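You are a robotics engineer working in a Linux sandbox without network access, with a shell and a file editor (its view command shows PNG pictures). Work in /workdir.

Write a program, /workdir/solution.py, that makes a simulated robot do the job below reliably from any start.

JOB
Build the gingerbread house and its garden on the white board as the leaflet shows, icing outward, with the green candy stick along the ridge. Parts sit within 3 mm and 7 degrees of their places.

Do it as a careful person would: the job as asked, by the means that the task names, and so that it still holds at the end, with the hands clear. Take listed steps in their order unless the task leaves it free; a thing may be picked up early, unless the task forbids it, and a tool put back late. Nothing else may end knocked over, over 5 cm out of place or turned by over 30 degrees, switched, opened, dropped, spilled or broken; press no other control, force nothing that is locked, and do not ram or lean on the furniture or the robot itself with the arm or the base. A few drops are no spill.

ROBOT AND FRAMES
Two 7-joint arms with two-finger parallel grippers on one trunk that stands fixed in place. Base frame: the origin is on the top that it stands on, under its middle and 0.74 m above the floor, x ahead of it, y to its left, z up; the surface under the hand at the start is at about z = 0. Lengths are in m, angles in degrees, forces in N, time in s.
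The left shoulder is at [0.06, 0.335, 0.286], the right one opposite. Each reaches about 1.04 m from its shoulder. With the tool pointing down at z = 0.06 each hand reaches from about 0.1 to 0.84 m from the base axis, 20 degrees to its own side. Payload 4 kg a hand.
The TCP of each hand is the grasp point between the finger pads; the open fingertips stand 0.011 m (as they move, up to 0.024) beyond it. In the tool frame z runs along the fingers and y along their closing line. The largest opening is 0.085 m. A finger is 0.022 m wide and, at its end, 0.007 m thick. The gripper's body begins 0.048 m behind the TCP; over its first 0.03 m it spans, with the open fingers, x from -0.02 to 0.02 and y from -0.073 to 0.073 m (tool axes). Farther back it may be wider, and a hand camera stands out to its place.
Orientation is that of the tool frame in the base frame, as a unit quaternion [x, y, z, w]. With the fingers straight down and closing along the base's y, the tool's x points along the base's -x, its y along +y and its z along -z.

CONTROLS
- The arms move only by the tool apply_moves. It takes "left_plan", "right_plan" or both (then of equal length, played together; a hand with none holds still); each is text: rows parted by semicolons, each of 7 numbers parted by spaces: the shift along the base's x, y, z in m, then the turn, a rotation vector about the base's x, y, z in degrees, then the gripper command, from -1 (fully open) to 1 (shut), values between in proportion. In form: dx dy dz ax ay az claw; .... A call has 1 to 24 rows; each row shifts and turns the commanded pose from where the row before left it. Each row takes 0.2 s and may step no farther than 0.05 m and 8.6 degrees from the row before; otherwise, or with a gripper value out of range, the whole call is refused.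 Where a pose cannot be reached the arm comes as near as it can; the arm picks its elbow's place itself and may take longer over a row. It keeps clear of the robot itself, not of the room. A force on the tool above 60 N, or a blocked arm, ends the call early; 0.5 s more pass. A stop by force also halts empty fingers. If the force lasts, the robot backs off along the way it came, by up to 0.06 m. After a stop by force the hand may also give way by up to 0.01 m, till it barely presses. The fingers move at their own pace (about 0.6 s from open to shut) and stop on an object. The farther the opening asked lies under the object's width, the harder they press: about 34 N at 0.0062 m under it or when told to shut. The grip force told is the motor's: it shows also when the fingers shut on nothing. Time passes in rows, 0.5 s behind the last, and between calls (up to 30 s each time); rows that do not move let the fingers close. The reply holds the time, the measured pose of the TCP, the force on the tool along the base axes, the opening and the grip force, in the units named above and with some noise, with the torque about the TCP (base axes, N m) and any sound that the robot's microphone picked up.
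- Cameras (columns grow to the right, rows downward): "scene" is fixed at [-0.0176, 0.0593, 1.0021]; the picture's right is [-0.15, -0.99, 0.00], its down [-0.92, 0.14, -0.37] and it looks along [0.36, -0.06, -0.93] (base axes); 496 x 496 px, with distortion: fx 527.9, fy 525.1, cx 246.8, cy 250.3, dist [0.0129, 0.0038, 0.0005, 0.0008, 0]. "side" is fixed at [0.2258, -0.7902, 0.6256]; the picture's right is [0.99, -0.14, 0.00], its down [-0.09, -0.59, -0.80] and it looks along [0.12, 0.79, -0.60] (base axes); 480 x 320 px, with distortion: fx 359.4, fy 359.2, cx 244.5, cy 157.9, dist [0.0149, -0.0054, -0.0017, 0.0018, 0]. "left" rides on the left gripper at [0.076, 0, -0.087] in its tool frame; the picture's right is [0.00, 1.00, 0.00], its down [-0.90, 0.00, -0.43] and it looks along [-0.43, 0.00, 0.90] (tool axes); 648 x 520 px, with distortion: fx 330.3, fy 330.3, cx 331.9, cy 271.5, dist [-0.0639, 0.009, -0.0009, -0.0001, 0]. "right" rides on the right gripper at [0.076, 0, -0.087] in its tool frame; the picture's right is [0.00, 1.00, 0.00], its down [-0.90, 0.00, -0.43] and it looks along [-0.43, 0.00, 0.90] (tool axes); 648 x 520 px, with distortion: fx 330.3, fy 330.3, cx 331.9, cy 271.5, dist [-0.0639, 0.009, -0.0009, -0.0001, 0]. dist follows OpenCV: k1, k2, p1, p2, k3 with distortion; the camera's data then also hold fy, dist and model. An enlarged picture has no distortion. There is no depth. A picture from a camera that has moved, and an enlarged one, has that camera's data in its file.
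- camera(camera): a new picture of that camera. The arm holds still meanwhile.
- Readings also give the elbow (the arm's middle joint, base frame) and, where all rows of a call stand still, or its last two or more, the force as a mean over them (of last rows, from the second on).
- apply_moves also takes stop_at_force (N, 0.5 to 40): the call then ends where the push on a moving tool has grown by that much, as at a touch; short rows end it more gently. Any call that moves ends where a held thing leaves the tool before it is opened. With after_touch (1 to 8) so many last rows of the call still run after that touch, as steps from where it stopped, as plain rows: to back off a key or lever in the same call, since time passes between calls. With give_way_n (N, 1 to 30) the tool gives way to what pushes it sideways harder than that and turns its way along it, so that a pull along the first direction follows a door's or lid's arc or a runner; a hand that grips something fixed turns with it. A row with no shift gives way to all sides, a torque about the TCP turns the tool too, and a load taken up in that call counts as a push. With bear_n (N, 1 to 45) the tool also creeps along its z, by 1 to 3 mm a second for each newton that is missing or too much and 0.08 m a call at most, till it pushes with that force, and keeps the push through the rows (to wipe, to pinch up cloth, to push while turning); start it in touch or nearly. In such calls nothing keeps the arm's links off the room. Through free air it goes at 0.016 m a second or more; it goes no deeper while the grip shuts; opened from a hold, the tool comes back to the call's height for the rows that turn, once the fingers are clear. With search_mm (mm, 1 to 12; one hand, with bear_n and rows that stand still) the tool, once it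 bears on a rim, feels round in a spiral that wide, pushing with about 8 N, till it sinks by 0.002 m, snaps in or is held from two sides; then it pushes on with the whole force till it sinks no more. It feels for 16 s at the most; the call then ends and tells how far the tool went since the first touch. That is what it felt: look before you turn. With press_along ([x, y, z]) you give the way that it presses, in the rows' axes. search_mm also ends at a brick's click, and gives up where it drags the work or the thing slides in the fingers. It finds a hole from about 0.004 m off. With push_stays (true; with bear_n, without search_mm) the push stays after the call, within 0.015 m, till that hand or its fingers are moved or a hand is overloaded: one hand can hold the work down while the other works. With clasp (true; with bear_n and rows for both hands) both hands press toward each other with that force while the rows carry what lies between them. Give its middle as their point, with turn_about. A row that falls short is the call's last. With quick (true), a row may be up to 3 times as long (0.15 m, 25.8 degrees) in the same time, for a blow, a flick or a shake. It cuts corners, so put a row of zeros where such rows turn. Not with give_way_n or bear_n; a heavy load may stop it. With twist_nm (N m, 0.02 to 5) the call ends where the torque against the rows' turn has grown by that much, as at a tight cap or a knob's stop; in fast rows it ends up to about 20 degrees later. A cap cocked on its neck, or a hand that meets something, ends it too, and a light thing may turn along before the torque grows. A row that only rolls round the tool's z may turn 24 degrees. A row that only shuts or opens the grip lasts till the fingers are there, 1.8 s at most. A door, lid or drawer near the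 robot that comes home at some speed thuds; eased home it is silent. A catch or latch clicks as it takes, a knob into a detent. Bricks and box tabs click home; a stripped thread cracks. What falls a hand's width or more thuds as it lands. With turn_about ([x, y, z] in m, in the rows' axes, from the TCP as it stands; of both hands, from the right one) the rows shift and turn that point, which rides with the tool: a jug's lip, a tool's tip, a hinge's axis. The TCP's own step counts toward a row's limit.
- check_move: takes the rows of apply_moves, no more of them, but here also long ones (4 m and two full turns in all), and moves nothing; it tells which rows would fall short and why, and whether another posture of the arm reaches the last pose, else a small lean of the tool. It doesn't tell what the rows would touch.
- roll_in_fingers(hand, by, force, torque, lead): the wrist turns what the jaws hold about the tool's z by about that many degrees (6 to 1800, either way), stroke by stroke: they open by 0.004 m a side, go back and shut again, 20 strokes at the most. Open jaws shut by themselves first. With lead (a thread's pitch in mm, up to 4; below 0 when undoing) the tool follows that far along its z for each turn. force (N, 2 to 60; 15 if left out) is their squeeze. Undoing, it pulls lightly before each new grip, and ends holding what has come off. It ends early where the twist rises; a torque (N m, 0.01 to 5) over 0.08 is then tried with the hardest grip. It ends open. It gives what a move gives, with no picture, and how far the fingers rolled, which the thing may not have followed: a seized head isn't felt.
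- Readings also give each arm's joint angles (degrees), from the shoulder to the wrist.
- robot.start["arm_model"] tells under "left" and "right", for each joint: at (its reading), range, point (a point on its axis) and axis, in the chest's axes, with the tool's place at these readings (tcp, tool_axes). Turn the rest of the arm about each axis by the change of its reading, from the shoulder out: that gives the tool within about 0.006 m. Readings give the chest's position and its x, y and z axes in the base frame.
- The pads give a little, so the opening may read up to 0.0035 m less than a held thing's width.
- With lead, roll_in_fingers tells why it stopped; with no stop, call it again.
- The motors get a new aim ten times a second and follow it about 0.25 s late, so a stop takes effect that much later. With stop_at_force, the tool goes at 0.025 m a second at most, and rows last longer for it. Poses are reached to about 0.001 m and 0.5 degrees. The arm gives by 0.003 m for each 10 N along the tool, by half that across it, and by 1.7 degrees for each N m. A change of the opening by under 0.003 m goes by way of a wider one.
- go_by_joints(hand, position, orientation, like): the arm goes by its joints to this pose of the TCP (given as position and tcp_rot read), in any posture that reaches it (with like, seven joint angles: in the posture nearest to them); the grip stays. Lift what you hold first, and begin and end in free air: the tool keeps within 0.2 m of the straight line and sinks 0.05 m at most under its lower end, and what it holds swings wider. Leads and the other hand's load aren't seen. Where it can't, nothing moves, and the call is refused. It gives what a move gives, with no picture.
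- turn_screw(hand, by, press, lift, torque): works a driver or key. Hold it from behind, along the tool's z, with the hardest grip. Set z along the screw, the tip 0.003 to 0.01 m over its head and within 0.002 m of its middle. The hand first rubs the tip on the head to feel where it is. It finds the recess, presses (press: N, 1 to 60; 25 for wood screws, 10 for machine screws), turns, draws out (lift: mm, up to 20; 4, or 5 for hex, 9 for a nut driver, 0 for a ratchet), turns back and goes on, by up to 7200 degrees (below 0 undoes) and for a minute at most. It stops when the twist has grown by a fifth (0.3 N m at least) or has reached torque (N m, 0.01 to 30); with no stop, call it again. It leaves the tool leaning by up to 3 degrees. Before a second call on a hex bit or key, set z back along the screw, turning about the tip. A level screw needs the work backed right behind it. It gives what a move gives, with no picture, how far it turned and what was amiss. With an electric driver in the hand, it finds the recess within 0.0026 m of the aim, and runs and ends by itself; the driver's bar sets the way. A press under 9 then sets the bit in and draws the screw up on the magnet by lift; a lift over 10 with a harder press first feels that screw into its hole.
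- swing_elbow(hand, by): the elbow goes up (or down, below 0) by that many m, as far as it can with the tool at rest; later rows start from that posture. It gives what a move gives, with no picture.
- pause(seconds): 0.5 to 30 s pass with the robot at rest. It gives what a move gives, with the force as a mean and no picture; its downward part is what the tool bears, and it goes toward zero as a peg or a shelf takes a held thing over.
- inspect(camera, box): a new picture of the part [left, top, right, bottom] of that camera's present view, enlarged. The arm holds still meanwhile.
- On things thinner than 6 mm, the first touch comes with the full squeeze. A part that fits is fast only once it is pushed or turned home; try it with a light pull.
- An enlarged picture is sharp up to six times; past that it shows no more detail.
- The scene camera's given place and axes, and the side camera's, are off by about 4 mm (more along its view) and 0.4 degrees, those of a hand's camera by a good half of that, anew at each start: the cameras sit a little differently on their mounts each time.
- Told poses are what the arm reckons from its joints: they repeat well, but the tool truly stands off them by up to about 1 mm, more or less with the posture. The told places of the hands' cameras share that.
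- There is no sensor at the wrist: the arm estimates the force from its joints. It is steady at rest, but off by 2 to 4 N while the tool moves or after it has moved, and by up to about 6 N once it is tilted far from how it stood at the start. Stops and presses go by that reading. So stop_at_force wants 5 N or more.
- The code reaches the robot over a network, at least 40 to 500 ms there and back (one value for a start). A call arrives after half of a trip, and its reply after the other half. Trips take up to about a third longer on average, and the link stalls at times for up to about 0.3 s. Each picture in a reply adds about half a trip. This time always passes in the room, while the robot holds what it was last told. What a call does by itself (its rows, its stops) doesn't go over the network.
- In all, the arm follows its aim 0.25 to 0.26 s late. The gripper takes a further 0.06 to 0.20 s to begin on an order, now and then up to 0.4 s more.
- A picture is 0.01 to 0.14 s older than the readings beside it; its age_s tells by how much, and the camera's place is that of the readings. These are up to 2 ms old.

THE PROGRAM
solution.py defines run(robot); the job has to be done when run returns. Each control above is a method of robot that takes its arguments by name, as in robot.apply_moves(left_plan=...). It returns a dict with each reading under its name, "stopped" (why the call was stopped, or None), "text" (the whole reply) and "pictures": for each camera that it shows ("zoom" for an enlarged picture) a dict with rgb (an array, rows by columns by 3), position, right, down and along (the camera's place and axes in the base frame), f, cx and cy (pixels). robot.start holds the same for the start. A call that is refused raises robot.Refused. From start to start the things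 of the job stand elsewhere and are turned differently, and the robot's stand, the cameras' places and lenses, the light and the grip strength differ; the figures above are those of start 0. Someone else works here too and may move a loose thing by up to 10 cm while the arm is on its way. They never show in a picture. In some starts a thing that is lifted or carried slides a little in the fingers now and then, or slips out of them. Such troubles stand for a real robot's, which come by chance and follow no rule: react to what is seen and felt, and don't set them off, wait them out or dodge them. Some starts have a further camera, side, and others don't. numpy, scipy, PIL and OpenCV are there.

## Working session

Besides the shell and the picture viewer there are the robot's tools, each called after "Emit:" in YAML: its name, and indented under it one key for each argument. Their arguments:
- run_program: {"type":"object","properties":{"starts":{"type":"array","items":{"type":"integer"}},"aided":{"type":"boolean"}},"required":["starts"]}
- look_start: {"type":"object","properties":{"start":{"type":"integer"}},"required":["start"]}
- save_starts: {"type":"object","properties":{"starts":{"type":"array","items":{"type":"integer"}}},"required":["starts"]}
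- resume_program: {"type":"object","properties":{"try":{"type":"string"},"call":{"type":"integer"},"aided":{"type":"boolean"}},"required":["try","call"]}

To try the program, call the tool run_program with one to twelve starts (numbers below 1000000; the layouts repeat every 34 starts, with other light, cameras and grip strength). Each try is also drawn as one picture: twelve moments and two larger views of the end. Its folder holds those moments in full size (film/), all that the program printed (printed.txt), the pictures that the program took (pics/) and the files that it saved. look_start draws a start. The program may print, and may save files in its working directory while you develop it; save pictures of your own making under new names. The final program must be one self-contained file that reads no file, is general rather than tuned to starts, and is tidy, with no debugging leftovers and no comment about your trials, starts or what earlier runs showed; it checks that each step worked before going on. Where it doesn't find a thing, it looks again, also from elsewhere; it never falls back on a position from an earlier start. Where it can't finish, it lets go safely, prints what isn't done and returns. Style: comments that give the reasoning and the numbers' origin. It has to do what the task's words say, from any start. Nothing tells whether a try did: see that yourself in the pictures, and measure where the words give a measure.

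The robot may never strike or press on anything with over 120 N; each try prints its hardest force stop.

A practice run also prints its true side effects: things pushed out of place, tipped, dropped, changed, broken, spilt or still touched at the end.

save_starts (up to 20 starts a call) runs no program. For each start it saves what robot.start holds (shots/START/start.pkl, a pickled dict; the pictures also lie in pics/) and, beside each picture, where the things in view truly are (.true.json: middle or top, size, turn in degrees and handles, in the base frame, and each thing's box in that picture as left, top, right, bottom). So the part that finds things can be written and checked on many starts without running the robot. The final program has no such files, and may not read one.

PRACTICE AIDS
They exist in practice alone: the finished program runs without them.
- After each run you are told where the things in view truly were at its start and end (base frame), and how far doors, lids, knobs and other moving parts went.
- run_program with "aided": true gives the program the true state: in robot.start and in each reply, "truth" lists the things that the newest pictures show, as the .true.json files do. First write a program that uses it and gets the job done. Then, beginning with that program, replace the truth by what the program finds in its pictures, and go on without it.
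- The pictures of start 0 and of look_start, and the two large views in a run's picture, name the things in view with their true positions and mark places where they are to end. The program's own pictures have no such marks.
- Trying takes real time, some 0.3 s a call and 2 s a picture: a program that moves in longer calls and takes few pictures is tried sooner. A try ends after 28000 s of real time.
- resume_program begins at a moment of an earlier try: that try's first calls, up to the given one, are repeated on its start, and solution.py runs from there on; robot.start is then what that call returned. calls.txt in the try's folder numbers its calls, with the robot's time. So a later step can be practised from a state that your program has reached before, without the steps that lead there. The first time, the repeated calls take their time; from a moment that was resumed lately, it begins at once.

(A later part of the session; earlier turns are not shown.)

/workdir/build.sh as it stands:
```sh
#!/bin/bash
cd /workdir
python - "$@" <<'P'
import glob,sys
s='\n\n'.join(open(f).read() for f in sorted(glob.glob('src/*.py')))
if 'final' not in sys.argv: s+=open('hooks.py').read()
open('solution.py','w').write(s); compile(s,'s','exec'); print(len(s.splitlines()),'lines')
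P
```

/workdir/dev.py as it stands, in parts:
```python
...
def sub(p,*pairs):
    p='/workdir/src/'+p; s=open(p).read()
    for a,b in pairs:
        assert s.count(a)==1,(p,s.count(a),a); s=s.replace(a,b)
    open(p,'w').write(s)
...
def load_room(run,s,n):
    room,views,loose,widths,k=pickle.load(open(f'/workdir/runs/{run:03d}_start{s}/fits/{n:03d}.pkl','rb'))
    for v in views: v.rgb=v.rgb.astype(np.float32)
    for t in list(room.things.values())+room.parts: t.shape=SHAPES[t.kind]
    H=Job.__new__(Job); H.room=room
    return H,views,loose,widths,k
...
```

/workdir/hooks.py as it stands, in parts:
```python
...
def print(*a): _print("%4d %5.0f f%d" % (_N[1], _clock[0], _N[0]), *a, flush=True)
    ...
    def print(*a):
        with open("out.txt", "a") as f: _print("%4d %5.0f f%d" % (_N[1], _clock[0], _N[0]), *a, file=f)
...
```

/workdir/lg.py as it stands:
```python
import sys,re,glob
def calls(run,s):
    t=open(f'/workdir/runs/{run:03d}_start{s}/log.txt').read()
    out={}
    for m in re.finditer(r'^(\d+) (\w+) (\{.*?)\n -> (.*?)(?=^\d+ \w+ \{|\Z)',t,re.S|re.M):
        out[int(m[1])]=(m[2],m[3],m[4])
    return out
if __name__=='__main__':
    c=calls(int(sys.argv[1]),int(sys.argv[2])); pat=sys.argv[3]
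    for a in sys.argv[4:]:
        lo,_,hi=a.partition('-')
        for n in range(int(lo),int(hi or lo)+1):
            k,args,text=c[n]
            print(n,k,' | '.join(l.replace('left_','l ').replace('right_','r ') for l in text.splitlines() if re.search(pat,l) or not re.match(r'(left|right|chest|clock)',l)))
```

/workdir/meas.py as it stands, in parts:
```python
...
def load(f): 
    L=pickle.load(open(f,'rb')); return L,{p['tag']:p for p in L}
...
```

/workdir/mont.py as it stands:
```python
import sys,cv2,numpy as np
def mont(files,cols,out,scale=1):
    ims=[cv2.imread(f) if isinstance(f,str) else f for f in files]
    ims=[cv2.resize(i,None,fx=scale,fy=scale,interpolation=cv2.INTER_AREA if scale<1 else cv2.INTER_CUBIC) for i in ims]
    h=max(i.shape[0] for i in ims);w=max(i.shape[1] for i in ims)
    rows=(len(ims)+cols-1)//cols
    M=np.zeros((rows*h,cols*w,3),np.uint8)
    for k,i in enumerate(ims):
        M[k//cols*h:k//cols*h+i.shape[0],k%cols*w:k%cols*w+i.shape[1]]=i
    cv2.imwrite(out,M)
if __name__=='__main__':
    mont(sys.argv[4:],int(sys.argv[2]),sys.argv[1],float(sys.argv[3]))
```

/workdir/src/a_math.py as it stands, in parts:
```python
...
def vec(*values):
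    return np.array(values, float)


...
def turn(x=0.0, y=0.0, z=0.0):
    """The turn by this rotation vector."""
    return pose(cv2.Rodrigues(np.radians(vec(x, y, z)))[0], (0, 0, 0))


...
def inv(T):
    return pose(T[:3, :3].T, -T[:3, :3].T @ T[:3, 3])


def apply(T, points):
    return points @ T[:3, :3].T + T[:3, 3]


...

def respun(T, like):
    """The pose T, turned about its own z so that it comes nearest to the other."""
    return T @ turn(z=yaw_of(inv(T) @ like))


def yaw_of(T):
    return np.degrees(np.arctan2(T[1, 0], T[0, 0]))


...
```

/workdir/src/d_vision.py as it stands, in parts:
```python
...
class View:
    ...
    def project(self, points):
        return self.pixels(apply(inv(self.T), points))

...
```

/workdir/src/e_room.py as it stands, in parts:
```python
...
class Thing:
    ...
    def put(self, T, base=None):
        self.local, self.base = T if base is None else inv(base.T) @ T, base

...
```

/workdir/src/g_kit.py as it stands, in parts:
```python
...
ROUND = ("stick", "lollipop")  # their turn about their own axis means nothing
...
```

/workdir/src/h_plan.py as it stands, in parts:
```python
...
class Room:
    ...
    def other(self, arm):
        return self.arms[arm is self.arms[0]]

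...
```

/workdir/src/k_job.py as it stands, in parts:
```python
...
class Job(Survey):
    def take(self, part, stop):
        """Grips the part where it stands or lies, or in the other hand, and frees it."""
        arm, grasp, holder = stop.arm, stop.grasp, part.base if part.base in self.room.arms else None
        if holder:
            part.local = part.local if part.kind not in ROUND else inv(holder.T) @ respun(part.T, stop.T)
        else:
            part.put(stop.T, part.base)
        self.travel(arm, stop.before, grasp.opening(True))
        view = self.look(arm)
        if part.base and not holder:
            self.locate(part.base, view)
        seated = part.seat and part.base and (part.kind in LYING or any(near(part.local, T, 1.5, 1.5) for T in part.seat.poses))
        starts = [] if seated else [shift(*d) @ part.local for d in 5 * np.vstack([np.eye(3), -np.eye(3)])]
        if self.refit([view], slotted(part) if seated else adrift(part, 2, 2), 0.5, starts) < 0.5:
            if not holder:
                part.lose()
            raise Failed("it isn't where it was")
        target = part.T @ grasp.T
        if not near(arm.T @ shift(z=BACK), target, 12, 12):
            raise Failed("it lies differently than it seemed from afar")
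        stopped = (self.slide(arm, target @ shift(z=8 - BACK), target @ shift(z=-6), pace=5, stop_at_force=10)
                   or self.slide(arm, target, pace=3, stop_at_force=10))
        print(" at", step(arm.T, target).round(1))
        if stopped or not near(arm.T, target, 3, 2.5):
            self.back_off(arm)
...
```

```bash
cd /workdir; python - <<'P'
from dev import *
sub('k_job.py',('''        if holder:
            part.local = part.local if part.kind not in ROUND else inv(holder.T) @ respun(part.T, stop.T)
        else:
            part.put(stop.T, part.base)
''','''        if not holder:
            part.put(stop.T, part.base)
'''))
sub('a_math.py',('''def respun(T, like):
    """The pose T, turned about its own z so that it comes nearest to the other."""
    return T @ turn(z=yaw_of(inv(T) @ like))


''',''))
P
./build.sh; df -h /workdir | tail -1; du -sh runs
```

```text
1986 lines
/dev/vda        252G  3.2G   79G   4% /
1.6G	runs
```

Emit:
run_program:
  starts: [0,1,3,4]

```text
start 0: the program ran to its end; ended at 1276 s after 638 calls; force stops 0; side effects: gh cane1 is still touched; picture: runs/017_start0/film.png
truly, at the start (base frame, m): slotted house board middle [0.398, 0.039, 0.01], turned 89.0 degrees; gingerbread side wall middle [0.268, 0.268, 0.047], turned -89.0 degrees; gingerbread door gable middle [0.36, 0.269, 0.064], turned -89.0 degrees; gingerbread roof middle [0.452, 0.27, 0.056], turned -89.0 degrees; gingerbread fence middle [0.244, -0.178, 0.034], turned -99.0 degrees; candy cane middle [0.263, -0.257, 0.044], turned -9.0 degrees; gingerbread side wall middle [0.314, 0.268, 0.047], turned -89.0 degrees; gingerbread window gable middle [0.406, 0.27, 0.064], turned -89.0 degrees; gingerbread roof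 middle [0.498, 0.271, 0.056], turned -89.0 degrees; gingerbread fence middle [0.289, -0.185, 0.034], turned -99.0 degrees; candy cane middle [0.322, -0.266, 0.044], turned -9.0 degrees; gingerbread door piece middle [0.198, -0.171, 0.04], turned -99.0 degrees; tabbed tree half middle [0.335, -0.192, 0.048], turned -99.0 degrees; pointed tree half middle [0.38, -0.199, 0.051], turned -99.0 degrees; lollipop middle [0.347, -0.374, 0.008], turned -66.0 degrees; candy stick middle [0.369, -0.274, 0.069], turned -9.0 degrees
truly, at the end (base frame, m): slotted house board middle [0.398, 0.039, 0.01], turned 89.0 degrees; gingerbread side wall middle [0.314, 0.269, 0.047], turned -89.0 degrees; gingerbread door gable middle [0.411, 0.011, 0.073], turned 98.0 degrees; gingerbread roof middle [0.356, 0.078, 0.063], turned 174.0 degrees; gingerbread fence middle [0.478, -0.042, 0.032], turned -91.0 degrees; candy cane middle [0.264, -0.257, 0.044], turned -9.0 degrees; gingerbread side wall middle [0.372, -0.026, 0.045], turned -4.0 degrees; gingerbread window gable middle [0.327, 0.017, 0.073], turned -89.0 degrees; gingerbread roof middle [0.372, -0.021, 0.096], turned -4.0 degrees; gingerbread fence middle [0.481, 0.066, 0.032], turned 89.0 degrees; candy cane middle [0.456, -0.027, 0.086], turned -86.0 degrees; gingerbread door piece middle [0.428, 0.013, 0.038], turned 89.0 degrees; tabbed tree half middle [0.365, 0.125, 0.046], turned -92.0 degrees; pointed tree half middle [0.365, 0.126, 0.06], turned -1.0 degrees; lollipop middle [0.347, -0.374, 0.008], turned -66.0 degrees; candy stick middle [0.375, 0.046, 0.101], turned 85.0 degrees

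start 1: the program ran to its end; ended at 1473 s after 641 calls; force stops 0; side effects: gh cane0 is still touched; picture: runs/017_start1/film.png
truly, at the start (base frame, m): slotted house board middle [0.216, -0.02, 0.01], turned 105.0 degrees; gingerbread side wall middle [0.228, 0.229, 0.047], turned -91.0 degrees; gingerbread door gable middle [0.32, 0.228, 0.064], turned -91.0 degrees; gingerbread roof middle [0.412, 0.227, 0.056], turned -91.0 degrees; gingerbread fence middle [0.245, -0.324, 0.034], turned -93.0 degrees; candy cane middle [0.273, -0.4, 0.044], turned -3.0 degrees; gingerbread side wall middle [0.274, 0.229, 0.047], turned -91.0 degrees; gingerbread window gable middle [0.366, 0.228, 0.064], turned -91.0 degrees; gingerbread roof middle [0.458, 0.227, 0.056], turned -91.0 degrees; gingerbread fence middle [0.291, -0.326, 0.034], turned -93.0 degrees; candy cane middle [0.332, -0.404, 0.044], turned -3.0 degrees; gingerbread door piece middle [0.199, -0.321, 0.04], turned -93.0 degrees; tabbed tree half middle [0.337, -0.329, 0.048], turned -93.0 degrees; pointed tree half middle [0.383, -0.332, 0.051], turned -93.0 degrees; lollipop middle [0.427, -0.103, 0.008], turned -52.0 degrees; candy stick middle [0.38, -0.407, 0.069], turned -3.0 degrees
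truly, at the end (base frame, m): slotted house board middle [0.2, -0.003, 0.01], turned 110.0 degrees; gingerbread side wall middle [0.172, 0.002, 0.045], turned -160.0 degrees; gingerbread door gable middle [0.229, -0.021, 0.073], turned 109.0 degrees; gingerbread roof middle [0.198, -0.069, 0.096], turned 19.0 degrees; gingerbread fence middle [0.268, 0.051, 0.032], turned -70.0 degrees; candy cane middle [0.269, -0.408, 0.084], turned -48.0 degrees; gingerbread side wall middle [0.199, -0.073, 0.045], turned 19.0 degrees; gingerbread window gable middle [0.144, -0.05, 0.073], turned -70.0 degrees; gingerbread roof middle [0.175, -0.003, 0.096], turned -161.0 degrees; gingerbread fence middle [0.304, -0.051, 0.032], turned 110.0 degrees; candy cane middle [0.376, -0.22, 0.044], turned 46.0 degrees; gingerbread door piece middle [0.237, -0.017, 0.038], turned 109.0 degrees; tabbed tree half middle [0.14, 0.065, 0.046], turned 110.0 degrees; pointed tree half middle [0.141, 0.065, 0.06], turned 20.0 degrees; lollipop middle [0.426, -0.038, 0.009], turned -90.0 degrees; candy stick middle [0.41, -0.187, 0.069], turned 31.0 degrees

start 3: the program ran to its end; ended at 511 s after 221 calls; force stops 0; side effects: gh side0 is still touched; picture: runs/017_start3/film.png
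truly, at the start (base frame, m): slotted house board middle [0.35, 0.149, 0.01], turned -16.0 degrees; gingerbread side wall middle [0.26, 0.397, 0.047], turned -92.0 degrees; gingerbread door gable middle [0.352, 0.393, 0.064], turned -92.0 degrees; gingerbread roof middle [0.444, 0.39, 0.056], turned -92.0 degrees; gingerbread fence middle [0.209, -0.118, 0.034], turned -100.0 degrees; candy cane middle [0.227, -0.197, 0.044], turned -10.0 degrees; gingerbread side wall middle [0.306, 0.395, 0.047], turned -92.0 degrees; gingerbread window gable middle [0.398, 0.391, 0.064], turned -92.0 degrees; gingerbread roof middle [0.49, 0.388, 0.056], turned -92.0 degrees; gingerbread fence middle [0.254, -0.126, 0.034], turned -100.0 degrees; candy cane middle [0.286, -0.207, 0.044], turned -10.0 degrees; gingerbread door piece middle [0.163, -0.11, 0.04], turned -100.0 degrees; tabbed tree half middle [0.299, -0.134, 0.048], turned -100.0 degrees; pointed tree half middle [0.345, -0.141, 0.051], turned -100.0 degrees; lollipop middle [0.072, 0.131, 0.008], turned 62.0 degrees; candy stick middle [0.333, -0.215, 0.069], turned -10.0 degrees
truly, at the end (base frame, m): slotted house board middle [0.35, 0.149, 0.01], turned -16.0 degrees; gingerbread side wall middle [0.294, 0.192, 0.076], turned -106.0 degrees; gingerbread door gable middle [0.352, 0.393, 0.064], turned -92.0 degrees; gingerbread roof middle [0.444, 0.39, 0.056], turned -92.0 degrees; gingerbread fence middle [0.209, -0.118, 0.034], turned -100.0 degrees; candy cane middle [0.227, -0.197, 0.044], turned -10.0 degrees; gingerbread side wall middle [0.306, 0.395, 0.047], turned -92.0 degrees; gingerbread window gable middle [0.398, 0.391, 0.064], turned -92.0 degrees; gingerbread roof middle [0.49, 0.388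, 0.056], turned -92.0 degrees; gingerbread fence middle [0.254, -0.126, 0.034], turned -100.0 degrees; candy cane middle [0.286, -0.207, 0.044], turned -10.0 degrees; gingerbread door piece middle [0.163, -0.11, 0.04], turned -100.0 degrees; tabbed tree half middle [0.299, -0.134, 0.048], turned -100.0 degrees; pointed tree half middle [0.345, -0.141, 0.051], turned -100.0 degrees; lollipop middle [0.072, 0.131, 0.008], turned 62.0 degrees; candy stick middle [0.333, -0.215, 0.069], turned -10.0 degrees

start 4: the program ran to its end; ended at 880 s after 439 calls; force stops 0; side effects: gh cane0 is still touched; picture: runs/017_start4/film.png
truly, at the start (base frame, m): slotted house board middle [0.37, -0.134, 0.01], turned -100.0 degrees; gingerbread side wall middle [0.146, 0.135, 0.047], turned -83.0 degrees; gingerbread door gable middle [0.237, 0.146, 0.064], turned -83.0 degrees; gingerbread roof middle [0.328, 0.158, 0.056], turned -83.0 degrees; gingerbread fence middle [0.2, -0.369, 0.034], turned -85.0 degrees; candy cane middle [0.238, -0.441, 0.044], turned 6.0 degrees; gingerbread side wall middle [0.191, 0.141, 0.047], turned -83.0 degrees; gingerbread window gable middle [0.283, 0.152, 0.064], turned -83.0 degrees; gingerbread roof middle [0.374, 0.163, 0.056], turned -83.0 degrees; gingerbread fence middle [0.245, -0.364, 0.034], turned -85.0 degrees; candy cane middle [0.298, -0.435, 0.044], turned 5.0 degrees; gingerbread door piece middle [0.154, -0.373, 0.04], turned -85.0 degrees; tabbed tree half middle [0.291, -0.36, 0.048], turned -85.0 degrees; pointed tree half middle [0.337, -0.356, 0.051], turned -85.0 degrees; lollipop middle [0.157, -0.208, 0.008], turned -130.0 degrees; candy stick middle [0.345, -0.43, 0.069],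 turned 5.0 degrees
truly, at the end (base frame, m): slotted house board middle [0.37, -0.134, 0.01], turned -100.0 degrees; gingerbread side wall middle [0.392, -0.153, 0.045], turned -10.0 degrees; gingerbread door gable middle [0.355, -0.107, 0.073], turned -100.0 degrees; gingerbread roof middle [0.406, -0.08, 0.096], turned 170.0 degrees; gingerbread fence middle [0.303, -0.042, 0.032], turned -100.0 degrees; candy cane middle [0.321, -0.058, 0.083], turned 72.0 degrees; gingerbread side wall middle [0.406, -0.075, 0.045], turned 170.0 degrees; gingerbread window gable middle [0.444, -0.122, 0.073], turned 80.0 degrees; gingerbread roof middle [0.394, -0.148, 0.096], turned -10.0 degrees; gingerbread fence middle [0.284, -0.148, 0.032], turned 80.0 degrees; candy cane middle [0.298, -0.435, 0.044], turned 6.0 degrees; gingerbread door piece middle [0.213, 0.144, 0.026], turned -83.0 degrees; tabbed tree half middle [0.389, -0.224, 0.046], turned -100.0 degrees; pointed tree half middle [0.39, -0.225, 0.06], turned -10.0 degrees; lollipop middle [0.157, -0.208, 0.008], turned -130.0 degrees; candy stick middle [0.4, -0.114, 0.132], turned -100.0 degrees
```

```bash
cd /workdir; head -70 runs/017_start3/out.txt | cut -c1-200
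```

```text
   8    23 f0 found board 3.0 [352. 156.] -16
   8    23 f0 found large rack 2.71 [376. 400.] -92
   8    23 f0 found small rack 2.96 [ 274. -151.] -100
   8    23 f0 found leaflet 1.46 [534.  11.] -87
   9    23 f2 large rack [np.float64(0.73), np.float64(0.63)]
  10    23 f4 small rack [np.float64(0.91), np.float64(0.54)]
  17    40 f5 calibrated right [-0.62  1.64  3.37  0.44 -0.15  0.39] [0.89 1.  ]
  27    62 f6 calibrated left [-1.06 -0.55  2.26 -0.57  0.2  -0.01] [0.99 1.  ]
  32    70 f7 lollipop [ 95. 117.  13.] 0.3 [ 0.86 -0.49  0.13] [-0.3  0.1 -0.2  0.8  1.3  0.4] [  1.   236.47]
  32    70 f7 plan left wall 1.0 [('leave', 'right', 'left wall')] 6.6 [-0.26  0.   -0.97]
  38    88 f8   refit large rack [np.float64(0.99)] 540 [-0.4 -0.6 -0.1 -0.   0.   0. ]
  38    88 f9   refit wall [np.float64(0.78)] 278 [-0.1 -0.  -0.  -0.1 -0.  -0. ]
  40    93 f9  at [-0.   0.9 -0.1 -0.3  0.  -0. ]
  41    94 f9  grip 6.6 4 5.3 42.7
  45    99 f10   refit board [np.float64(1.0)] 696 [ 0.4 -1.4  0.2 -0.  -0.  -0. ]
  45    99 f11   refit wall [np.float64(0.57)] 129 [-1.1 -0.3  0.1  0.  -1.  -0.2]
  49   110 f12   refit board [np.float64(0.97)] 1321 [ 0.4  0.2 -0.5 -0.  -0.3  0. ]
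  50   110 f22   refit wall [np.float64(0.62), np.float64(0.62), np.float64(0.62), np.float64(0.63), np.float64(0.63), np.float64(0.62), np.float64(0.63), np.float64(0.62), np.float64(0.62), np.float6
  50   110 f22 !! left wall: it can't be made out in the fingers
  50   110 f22 plan left wall 2.1 [('leave', 'right', 'left wall')] 5.3 [-0.26  0.   -0.96]
  56   126 f23   refit board [np.float64(1.0)] 698 [-0.3 -0.  -0.1 -0.   0.   0. ]
  56   126 f24   refit wall [np.float64(0.57)] 133 [-1.1 -0.3 -0.1  0.  -1.1 -0.2]
  60   136 f25   refit board [np.float64(0.97)] 1325 [ 0.8  0.2 -0.4 -0.  -0.3  0. ]
  61   136 f35   refit wall [np.float64(0.61), np.float64(0.62), np.float64(0.62), np.float64(0.62), np.float64(0.61), np.float64(0.61), np.float64(0.62), np.float64(0.61), np.float64(0.61), np.float6
  61   136 f35 !! left wall: it can't be made out in the fingers
  61   136 f35 plan left wall 2.2 [('leave', 'right', 'a slot of the large rack'), ('take', 'right', 'a slot of the large rack'), ('leave', 'right', 'left wall')] 5.3 [-0.26  0.   -0.96]
  67   153 f36   refit large rack [np.float64(0.99)] 404 [ 0.2 -0.5  0.3  0.  -0.   0.1]
  67   153 f37   refit wall [np.float64(0.71)] 129 [-1.1 -0.2  0.2  0.  -0.5 -0.1]
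  71   163 f38   refit large rack [np.float64(1.0)] 557 [-0.3 -1.1 -2.  -0.1  0.4 -0.3]
  72   163 f48   refit wall [np.float64(0.73), np.float64(0.74), np.float64(0.74), np.float64(0.73), np.float64(0.5), np.float64(0.46), np.float64(0.54), np.float64(0.73), np.float64(0.73), np.float64
  75   170 f48   line [-0.   0.1  1.6 -0.  -0.3 -0.1]
  76   172 f48  in 1.6 [-0.4 -0.8 -1.6  0.  -0.2 -0.1]
  79   174 f49   refit large rack [np.float64(0.99)] 543 [ 0.   0.3 -0.1 -0.   0.1 -0.1]
  79   174 f50   refit wall [np.float64(0.77)] 274 [ 0.4  0.8 -0.5  0.3  0.5 -0.1]
  79   174 f50  verify 0 0.77 1.0 0.6
  87   200 f51   refit large rack [np.float64(1.0)] 621 [-0.5 -0.9  0.9 -0.4  0.1  0.2]
  87   200 f55   refit wall [np.float64(0.82), np.float64(0.82), np.float64(0.82), np.float64(0.46)] 695 [ 1.   2.5 -0.2  2.  -0.2  0.3]
  87   200 f55  verify 1 0.82 1.9 2.1
  87   200 f55 plan left wall 1.3 [('leave', 'right', 'left wall')] 6.6 [-0.26  0.   -0.97]
  95   219 f56   refit large rack [np.float64(0.99)] 577 [ 0.   0.1 -0.1 -0.1  0.1 -0.1]
  95   219 f57   refit wall [np.float64(0.79)] 296 [ 0.3  0.2  0.  -0.3  0.  -0. ]
  97   223 f57  at [-0.8  0.2 -0.4 -0.2 -0.2 -0.1]
  98   224 f57  grip 6.6 4 4.5 41.4
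 102   230 f58   refit board [np.float64(0.99)] 820 [-0.   0.   0.1 -0.   0.   0. ]
 102   230 f59   refit wall [np.float64(0.54)] 185 [-0.8  0.5  0.2 -0.  -0.1  0.3]
 106   240 f60   refit board [np.float64(0.96)] 1305 [ 0.8  0.2 -0.5  0.  -0.3 -0. ]
 107   240 f70   refit wall [np.float64(0.54), np.float64(0.55), np.float64(0.55), np.float64(0.54), np.float64(0.55), np.float64(0.55), np.float64(0.56), np.float64(0.54), np.float64(0.54), np.float6
 107   240 f70 !! left wall: it can't be made out in the fingers
 107   240 f70 plan left wall 2.1 [('leave', 'right', 'left wall')] 4.5 [-0.26  0.   -0.96]
 113   256 f71   refit board [np.float64(0.99)] 813 [ 0.2 -0.  -0.1  0.   0.  -0. ]
 113   256 f72   refit wall [np.float64(0.56)] 186 [-0.8  0.5  0.2 -0.  -0.1  0.3]
 117   266 f73   refit board [np.float64(0.99)] 1258 [ 0.4 -0.  -0.3 -0.  -0.3 -0. ]
 118   266 f83   refit wall [np.float64(0.55), np.float64(0.55), np.float64(0.55), np.float64(0.55), np.float64(0.57), np.float64(0.57), np.float64(0.56), np.float64(0.55), np.float64(0.55), np.float6
 118   266 f83 !! left wall: it can't be made out in the fingers
 118   266 f83 plan left wall 2.3 [('leave', 'right', 'a slot of the large rack'), ('take', 'right', 'a slot of the large rack'), ('leave', 'right', 'left wall')] 4.5 [-0.26  0.   -0.96]
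 124   285 f84   refit large rack [np.float64(0.97)] 481 [ 0.2 -0.   0.  -0.  -0.1  0. ]
 124   285 f85   refit wall [np.float64(0.54)] 185 [-0.9  0.4  0.2 -0.  -0.3  0.3]
 128   295 f86   refit large rack [np.float64(1.0)] 554 [-0.3 -1.3 -1.6 -0.3  0.2 -0.2]
 129   295 f96   refit wall [np.float64(0.67), np.float64(0.68), np.float64(0.68), np.float64(0.67), np.float64(0.53), np.float64(0.68), np.float64(0.59), np.float64(0.67), np.float64(0.67), np.float6
 132   302 f96   line [-0.1 -0.  -0.2 -0.2 -0.1  0.1]
 133   304 f96  in 1.0 [-0.3 -0.5 -1.  -0.1  0.3 -0.3]
 136   307 f97   refit large rack [np.float64(0.99)] 577 [-0.3  0.2  0.1 -0.1  0.  -0. ]
 136   307 f98   refit wall [np.float64(0.79)] 265 [-0.4  0.6 -0.2  0.4  1.6  0.7]
 136   307 f98  verify 0 0.79 0.6 1.8
 144   332 f99   refit large rack [np.float64(1.0)] 622 [-0.7 -1.2  0.9 -0.3  0.   0.2]
 144   332 f103   refit wall [np.float64(0.79), np.float64(0.79), np.float64(0.79), np.float64(0.5)] 713 [ 0.9  3.   0.1  2.8 -0.2  1. ]
 144   332 f103  verify 1 0.79 2.0 3.0
 144   332 f103 plan left wall 1.4 [('leave', 'right', 'left wall')] 6.6 [-0.26  0.   -0.97]
 152   355 f104   refit large rack [np.float64(0.99)] 432 [-0.2  0.3  0.2  0.1 -0.   0. ]
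 152   355 f105   refit wall [np.float64(0.8)] 270 [ 0.4 -0.   0.  -0.3  0.   0.5]
```

```bash
cd /workdir; grep -v "refit\|line\| at \| grip" runs/017_start1/out.txt | cut -c1-180 | head -120
```

```text
   7    18 f0 found board 3.0 [220. -16.] 105
   7    18 f0 found large rack 2.79 [348. 232.] -91
   7    18 f0 found small rack 2.85 [ 317. -354.] -93
   7    18 f0 found leaflet 1.26 [ 529. -161.] -88
   8    18 f2 large rack [np.float64(0.77), np.float64(0.71)]
   9    18 f4 small rack [np.float64(0.87), np.float64(0.41)]
  16    38 f5 calibrated right [-0.17  1.28 -0.54  0.04  0.04  0.14] [0.98 1.  ]
  26    62 f6 calibrated left [-0.76  0.55  0.33  0.06  0.24  0.02] [1.   0.98]
  31    73 f7 lollipop [ 406. -123.   13.] 0.3 [-0.76 -0.64  0.13] [ 0.4 -0.  -0.1  1.6 -1.1  1.3] [  1.   246.54]
  31    73 f7 plan left wall 1.3 [('leave', 'right', 'left wall')] 6.6 [-0.26  0.   -0.97]
  47   109 f11  in -0.1 [ 0.  -0.2  0.1  0.   0.1  0.2]
  50   112 f13  verify 0 1.0 0.1 0.3
  50   112 f13 plan right wall 0.4 [('leave', 'right', 'right wall')] 6.6 [ 0.  0. -1.]
  65   140 f17  in 1.8 [ 0.4 -0.1 -1.8  0.1  0.2  0.2]
  68   144 f19  verify 0 0.98 1.8 2.7
  71   149 f21  verify 1 0.97 1.2 1.6
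  71   149 f21 plan window gable 0.5 [('leave', 'left', 'window gable')] 6.6 [ 0.  0. -1.]
  90   193 f25  in 0.5 [-1.3 -1.4 -0.5  0.2 -0.   0.1]
  93   196 f27  verify 0 1.0 2.4 0.7
  96   202 f29  verify 1 0.95 1.1 0.7
  96   202 f29 plan door gable 0.8 [('leave', 'right', 'door gable')] 6.6 [ 0.  0. -1.]
 121   268 f44  in 0.8 [-0.1  0.6 -0.8 -0.1 -0.1  0.4]
 124   272 f46  verify 0 0.73 1.6 1.7
 130   290 f48  verify 1 0.99 1.2 0.5
 130   290 f48 plan door 3.4 [('leave', 'left', 'a slot of the large rack'), ('take', 'right', 'a slot of the large rack'), ('leave', 'right', 'door')] 6.6 [ 0.26  0.   -0.97]
 151   342 f52  in -0.9 [-0.1  0.1  0.9  0.2 -0.4 -0.1]
 154   346 f54  verify 0 0.76 0.9 1.8
 157   352 f59  verify 1 0.73 2.7 4.0
 164   374 f64  verify 2 0.77 2.0 2.2
 164   374 f64 plan door 1.1 [('leave', 'right', 'door')] 32 [ 0.    0.34 -0.94]
 183   405 f68  in 1.4 [ 0.4  0.1 -1.4  0.  -0.4 -0.1]
 186   408 f70  verify 0 1.0 1.5 1.6
 186   408 f70 plan tabbed tree half 1.1 [('leave', 'left', 'tabbed tree half')] 6.6 [ 0.26  0.   -0.97]
 213   478 f85  in 2.0 [ 0.1  0.3 -2.   0.1  0.1 -0.2]
 216   482 f87  verify 0 0.97 1.2 1.2
 216   482 f87 plan pointed tree half 1.1 [('leave', 'right', 'pointed tree half')] 6.6 [ 0.  0. -1.]
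 235   524 f91  in 0.8 [ 0.7 -1.  -0.8  0.4  0.1 -0.1]
 238   527 f93  verify 0 1.0 0.9 0.8
 238   527 f93 plan left roof 0.5 [('leave', 'right', 'left roof')] 6.6 [ 0.  0. -1.]
 254   561 f97  in 0.3 [ 0.1 -0.1 -0.6  0.3  0.3 -0.2]
 257   564 f99  verify 0 1.0 1.2 0.5
 257   564 f99 plan right roof 3.7 [('leave', 'right', 'a slot of the large rack'), ('take', 'right', 'a slot of the large rack'), ('leave', 'right', 'right roof')] 6.6 [ 0.  0. -1
 273   596 f103  in -0.2 [-0.4  0.   0.2  0.   0.3 -0. ]
 276   600 f105  verify 0 0.95 3.4 2.5
 281   614 f107  verify 1 0.96 1.6 1.9
 281   614 f107 plan right roof 2.2 [('leave', 'right', 'right roof')] 6.6 [ 0.77  0.   -0.64]
 298   650 f111  in -1.2 [-0.   1.3  0.3 -0.2 -0.2 -0.1]
 301   653 f117  verify 0 0.97 1.4 0.4
 301   653 f117 plan candy stick 0.8 [('leave', 'right', 'candy stick')] 11 [-0.71  0.   -0.71]
 305   661 f119 !! candy stick: it isn't where it was
 309   667 f120 !! candy stick: it can't be found
 309   667 f120 NOT DONE candy stick
 309   667 f120 plan left fence 1.5 [('leave', 'left', 'left fence')] 6.6 [ 0.26  0.   -0.97]
 323   702 f124 !! left fence: no arm finds a place to look from
 323   702 f124 plan left fence 2.2 [('leave', 'left', 'left fence')] 5.3 [ 0.26  0.   -0.97]
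 326   706 f126 !! left fence: no arm finds a place to look from
 326   706 f126 plan left fence 2.4 [('leave', 'left', 'a slot of the large rack'), ('take', 'left', 'a slot of the large rack'), ('leave', 'left', 'left fence')] 5.3 [ 0.26  0.   
 329   712 f128 no free way for the right arm
 329   712 f128 no free way for the right arm
 329   712 f128 !! left fence: no arm finds a place to look from
 329   712 f128 plan left fence 2.5 [('leave', 'left', 'a slot of the large rack'), ('take', 'left', 'a slot of the large rack'), ('leave', 'left', 'left fence')] 5.3 [ 0.26  0.   
 332   723 f130 !! left fence: no arm finds a place to look from
 332   723 f130 plan left fence 2.5 [('leave', 'left', 'a slot of the large rack'), ('take', 'left', 'a slot of the large rack'), ('leave', 'left', 'left fence')] 5.3 [ 0.26  0.   
 335   729 f132 no free way for the right arm
 345   760 f143  in 0.2 [-0.2  0.  -0.2  0.2  0.3 -0. ]
 348   763 f145  verify 0 0.75 0.8 5.3
 355   782 f150  verify 1 0.85 3.3 1.8
 355   782 f150 plan left fence 1.5 [('leave', 'left', 'left fence')] 6.6 [ 0.26  0.   -0.97]
 371   820 f157 !! left fence: no arm finds a place to look from
 371   820 f157 plan left fence 2.3 [('leave', 'left', 'left fence')] 4.8 [ 0.25 -0.   -0.97]
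 374   823 f159 !! left fence: no arm finds a place to look from
 374   823 f159 plan left fence 2.6 [('leave', 'left', 'a slot of the large rack'), ('take', 'left', 'a slot of the large rack'), ('leave', 'left', 'left fence')] 4.8 [ 0.25 -0.   
 377   828 f161 no free way for the right arm
 377   828 f161 no free way for the right arm
 388   870 f172  in -0.7 [ 0.3  0.3  0.7  0.1 -0.1 -0.1]
 391   874 f174  verify 0 0.93 1.8 0.3
 391   874 f174 plan left fence 1.4 [('leave', 'left', 'left fence')] 56 [ 0.  0. -1.]
 413   928 f178  in 2.1 [-0.8 -0.1 -2.1  0.1  0.  -0. ]
 416   931 f180  verify 0 0.95 2.0 4.7
 419   937 f184  verify 1 0.83 1.7 0.9
 419   937 f184 plan right fence 1.5 [('leave', 'left', 'right fence')] 56 [ 0.  0. -1.]
 434   964 f188  in -1.2 [-0.2 -0.3  1.2 -0.5 -0.1 -0.2]
 437   968 f190  verify 0 0.98 1.6 1.0
 437   968 f190 plan left cane 1.3 [('leave', 'left', 'left cane')] 31 [ 0.   -0.26 -0.97]
 459  1015 f205  in 13.7 [  0.5   0.8 -13.7   0.1  -0.2  -0.1]
 465  1020 f218 !! left cane: it can't be made out in the fingers
 465  1020 f218 plan left cane 2.6 [('leave', 'left', 'left cane')] 29.9 [ 0.1  -0.25 -0.96]
 477  1056 f231 !! left cane: it can't be made out in the fingers
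 477  1056 f231 plan left cane 2.7 [('leave', 'left', 'a hole of the small rack'), ('take', 'left', 'a hole of the small rack'), ('leave', 'left', 'left cane')] 29.9 [ 0.1  -0.25 -
 495  1112 f244  in 17.5 [ -0.4   1.  -17.5   0.3  -0.2  -0.2]
 507  1141 f257  in 15.6 [ -0.3   0.5 -15.6   0.5   0.3  -0.3]
 520  1174 f270  in -0.9 [-0.1  0.1  0.9  0.4 -0.  -0.2]
 523  1178 f272  verify 0 0.8 1.5 4.8
 531  1202 f281  verify 1 0.73 0.7 3.9
 535  1212 f290  verify 2 0.7 1.4 0.5
 535  1212 f290 plan left cane 1.6 [('leave', 'left', 'left cane')] 31 [ 0.   -0.26 -0.97]
 556  1267 f309 !! left cane: it can't be made out in the fingers
 556  1267 f309 plan left cane 2.4 [('leave', 'left', 'left cane')] 29.9 [-0.   -0.26 -0.97]
 567  1296 f326 !! left cane: it can't be made out in the fingers
 567  1296 f326 plan left cane 2.6 [('leave', 'left', 'a hole of the small rack'), ('take', 'left', 'a hole of the small rack'), ('leave', 'left', 'left cane')] 29.9 [-0.   -0.26 -
 582  1337 f339  in -1.4 [-0.   1.2  1.4  0.3 -0.2 -0.1]
 585  1340 f341  verify 0 0.64 1.7 0.7
 592  1359 f350  verify 1 0.7 1.6 1.6
 596  1372 f359  verify 2 0.7 1.7 11.4
 596  1372 f359 plan left cane 1.9 [('leave', 'left', 'left cane')] 31 [ 0.   -0.5  -0.87]
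 605  1399 f361 !! left cane: it lies differently than it seemed from afar
 605  1399 f361 plan left cane 1.5 [('leave', 'left', 'left cane')] 31 [ 0.   -0.5  -0.87]
 619  1423 f365  in 13.7 [  0.1   1.  -13.7   0.2   0.3   0.1]
 630  1447 f382  in 15.4 [ -0.8   1.  -15.4   0.1  -0.1   0.1]
 632  1448 f387 !! left cane: the board isn't where it was
 632  1448 f387 plan left cane 2.4 [('leave', 'left', 'left cane')] 29.9 [ 0.02 -0.49 -0.87]
 638  1465 f392 !! left cane: the board isn't where it was
 638  1465 f392 plan left cane 2.8 [('leave', 'left', 'a hole of the small rack'), ('take', 'right', 'a hole of the small rack'), ('leave', 'right', 'left cane')] 29.9 [ 0.02 -0.49
 641  1473 f397 !! left cane: the small rack isn't where it was
 641  1473 f397 NOT DONE left cane
```

```bash
cd /workdir; python mont.py v/a.png 2 0.85 runs/017_start3/fits/011.jpg runs/017_start3/fits/009.jpg; python -c "
import cv2,numpy as np
a=cv2.imread('v/a.png'); b=cv2.imread('runs/017_start3/fits/013.jpg'); b=cv2.resize(b,None,fx=.85,fy=.85,interpolation=cv2.INTER_AREA); cv2.imwrite('v/a.png',np.vstack([a[:,:b.shape[1]],b[:,:a.shape[1]]]))"
```

```text
(no output)
```

View /workdir/v/a.png

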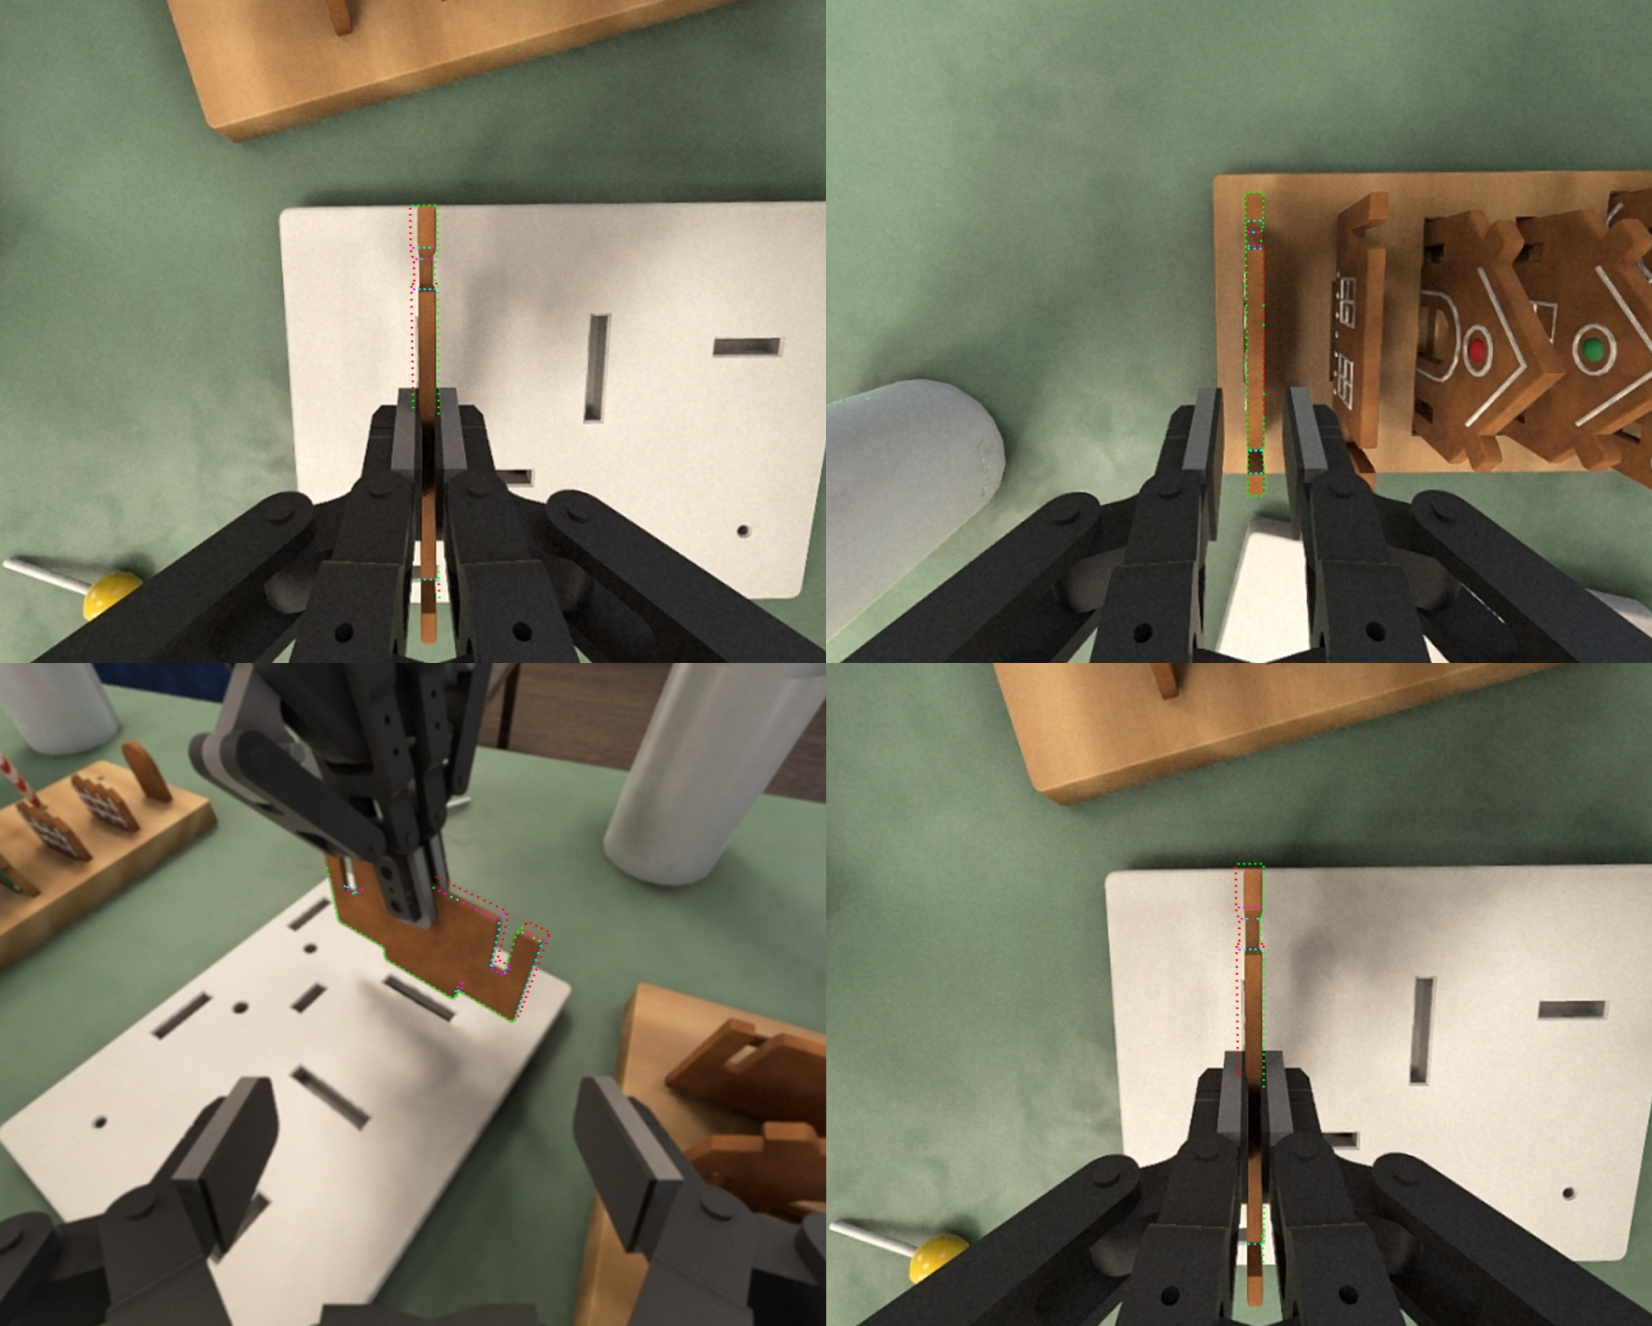

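```bash
cd /workdir; python - <<'P'
import glob,re
for f in sorted(glob.glob('runs/01[37]_*/out.txt')):
    row=[];name=None
    for l in open(f):
        w=l.split()
        if len(w)>3 and w[3]=='plan': name=w[4][:1]+w[5][:4]
        if len(w)>3 and w[3]=='grip' and w[4]=='6.6': row.append(f'{name}:{w[6]}/{float(w[7]):.0f}')
    print(f[5:16],' '.join(row))
P
python - <<'P'
import json,glob
for s in (0,1,3,4):
    out={}
    for f in glob.glob(f'/workdir/shots/{s}/pics/*.true.json'):
        for t in json.load(open(f))['things']: out[(t['name'],tuple(t['centre']))]=t
    print(s,[(t['name'].replace('gingerbread ',''),t['size']) for t in sorted(out.values(),key=lambda t:t['name'])])
P
```

```text
013_start10 lwall:5.7/29 rwall:5.7/29 wgabl:5.7/30 dgabl:6.0/19 ttree:5.7/30 ptree:6.0/32 lroof:5.7/28 rroof:5.7/32 lfenc:5.7/30 rfenc:5.7/33
013_start11 lwall:5.8/31 rwall:6.4/15 wgabl:6.4/14 dgabl:5.8/32 ttree:5.1/30 ptree:5.8/32 lroof:5.8/31 rfenc:5.8/32
013_start12 lwall:6.3/18 rwall:6.7/8 rwall:6.3/18 wgabl:6.3/18 dgabl:6.3/11 ttree:6.3/18 ptree:6.3/18 lroof:6.3/18 lfenc:6.3/18 rfenc:6.7/11
013_start2/ lwall:6.7/9 lwall:6.5/21 rwall:6.0/21 wgabl:6.5/22 dgabl:6.5/10 ttree:6.5/21 ptree:6.5/20 lroof:6.5/21 lfenc:6.5/21 rfenc:6.5/21
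013_start3/ lwall:5.3/43 rwall:6.4/17 wgabl:5.6/39 dgabl:6.4/20 ttree:4.8/40 ptree:6.7/18 lroof:6.4/16 rroof:6.4/18 lfenc:5.6/41 rfenc:5.6/40
013_start5/ lwall:6.5/21 rwall:6.5/20 wgabl:6.8/10 wgabl:6.5/22 dgabl:6.5/21 ttree:6.5/22 ptree:6.5/22 lroof:6.5/22 rroof:6.8/11 lfenc:6.5/22 rfenc:6.5/22
013_start8/ lwall:6.5/24 rwall:6.5/26 wgabl:6.0/26 dgabl:6.0/25 ttree:6.5/24 ptree:6.0/25 lroof:6.5/24 rroof:6.0/26 lfenc:6.0/26 rfenc:6.0/25
013_start9/ lwall:6.5/18 rwall:6.8/9 rwall:6.5/19 wgabl:6.5/19 dgabl:6.5/13 ttree:6.5/19 ptree:6.8/19 lroof:6.5/19 lfenc:6.5/19 rfenc:6.5/19
017_start0/ lwall:6.0/33 rwall:5.3/32 rwall:4.8/31 wgabl:5.3/31 dgabl:5.6/28 ttree:5.6/29 ptree:5.6/29 lroof:6.0/32 rroof:5.6/28 lfenc:5.6/30 rfenc:5.6/30 rfenc:5.3/32
017_start1/ lwall:6.8/11 rwall:5.6/34 wgabl:6.5/35 dgabl:5.3/31 d3.4:5.6/32 ttree:6.0/33 ptree:6.8/12 lroof:6.5/12 rroof:6.8/14 rroof:6.5/14 lfenc:5.3/32 lfenc:4.8/34
017_start3/ lwall:5.3/43 lwall:4.5/41 lwall:4.5/15 lwall:4.5/15
017_start4/ lwall:6.7/10 rwall:6.7/10 wgabl:6.7/11 dgabl:6.5/13 ttree:5.9/24 ptree:6.5/12 rroof:6.5/25 lroof:5.9/24 lfenc:6.5/25 rfenc:5.9/24 rfenc:5.9/11
0 [('candy cane', [0.033, 0.008, 0.081]), ('candy cane', [0.033, 0.008, 0.081]), ('candy stick', [0.011, 0.011, 0.13]), ('door gable', [0.112, 0.106, 0.007]), ('door piece', [0.032, 0.056, 0.007]), ('fence', [0.056, 0.044, 0.007]), ('fence', [0.056, 0.044, 0.007]), ('roof', [0.136, 0.09, 0.007]), ('roof', [0.136, 0.09, 0.007]), ('side wall', [0.12, 0.069, 0.007]), ('side wall', [0.12, 0.069, 0.007]), ('window gable', [0.112, 0.106, 0.007]), ('lollipop', [0.026, 0.026, 0.08]), ('pointed tree half', [0.062, 0.08, 0.007]), ('slotted house board', [0.26, 0.2, 0.02]), ('tabbed tree half', [0.062, 0.072, 0.007])]
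1 [('candy cane', [0.033, 0.008, 0.081]), ('candy cane', [0.033, 0.008, 0.081]), ('candy stick', [0.011, 0.011, 0.13]), ('door gable', [0.112, 0.106, 0.007]), ('door piece', [0.032, 0.056, 0.007]), ('fence', [0.056, 0.044, 0.007]), ('fence', [0.056, 0.044, 0.007]), ('roof', [0.136, 0.09, 0.007]), ('roof', [0.136, 0.09, 0.007]), ('side wall', [0.12, 0.069, 0.007]), ('side wall', [0.12, 0.069, 0.007]), ('window gable', [0.112, 0.106, 0.007]), ('lollipop', [0.026, 0.026, 0.08]), ('pointed tree half', [0.062, 0.08, 0.007]), ('slotted house board', [0.26, 0.2, 0.02]), ('tabbed tree half', [0.062, 0.072, 0.007])]
3 [('candy cane', [0.033, 0.008, 0.081]), ('candy cane', [0.033, 0.008, 0.081]), ('candy stick', [0.011, 0.011, 0.13]), ('door gable', [0.112, 0.106, 0.007]), ('door piece', [0.032, 0.056, 0.007]), ('fence', [0.056, 0.044, 0.007]), ('fence', [0.056, 0.044, 0.007]), ('roof', [0.136, 0.09, 0.007]), ('roof', [0.136, 0.09, 0.007]), ('side wall', [0.12, 0.069, 0.007]), ('side wall', [0.12, 0.069, 0.007]), ('window gable', [0.112, 0.106, 0.007]), ('lollipop', [0.026, 0.026, 0.08]), ('pointed tree half', [0.062, 0.08, 0.007]), ('slotted house board', [0.26, 0.2, 0.02]), ('tabbed tree half', [0.062, 0.072, 0.007])]
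4 [('candy cane', [0.033, 0.008, 0.081]), ('candy cane', [0.033, 0.008, 0.081]), ('candy stick', [0.011, 0.011, 0.13]), ('door gable', [0.112, 0.106, 0.007]), ('door piece', [0.032, 0.056, 0.007]), ('fence', [0.056, 0.044, 0.007]), ('fence', [0.056, 0.044, 0.007]), ('roof', [0.136, 0.09, 0.007]), ('roof', [0.136, 0.09, 0.007]), ('side wall', [0.12, 0.069, 0.007]), ('side wall', [0.12, 0.069, 0.007]), ('window gable', [0.112, 0.106, 0.007]), ('lollipop', [0.026, 0.026, 0.08]), ('pointed tree half', [0.062, 0.08, 0.007]), ('slotted house board', [0.26, 0.2, 0.02]), ('tabbed tree half', [0.062, 0.072, 0.007])]
```

```bash
cd /workdir; python - <<'P'
from dev import *
ims=[]
for n in (9,50,57,105):
    H,views,loose,widths,k=load_room(17,3,n)
    v=views[0]; part=loose[0][0]
    c=v.project(apply(part.T,vec(0,0,59))); d=apply(inv(v.T),apply(part.T,vec(0,0,59)))[2]
    x,y=c.astype(int); im=v.rgb[max(y-130,0):y+90,x-40:x+40,::-1].astype(np.uint8)
    im=cv2.resize(im,None,fx=4,fy=4,interpolation=cv2.INTER_CUBIC)
    w=6.6*v.f/d*4; cv2.line(im,(int(160-w/2),20),(int(160+w/2),20),(255,0,0),3); ims.append(im)
mont(ims,4,'v/a.png',1)
P
python lg.py 17 3 "right_(gripper_width|grasp)" 40-44 | cut -c1-200;  python lg.py 17 3 "right_(gripper_width|grasp)" 97-99 | cut -c1-200; cat runs/017_start3/printed.txt | tail -5 | cut -c1-300
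```

```text
40 apply_moves r gripper_width: 0.0179 | r grasp_force: 0.0
41 apply_moves r gripper_width: 0.0053 | r grasp_force: 42.7
42 apply_moves r gripper_width: 0.0045 | r grasp_force: 41.7
43 check_move every row is in reach
44 apply_moves r gripper_width: 0.0045 | r grasp_force: 41.1
97 apply_moves r gripper_width: 0.0179 | r grasp_force: 0.0
98 apply_moves r gripper_width: 0.0045 | r grasp_force: 41.4
99 apply_moves r gripper_width: 0.0045 | r grasp_force: 41.4
```

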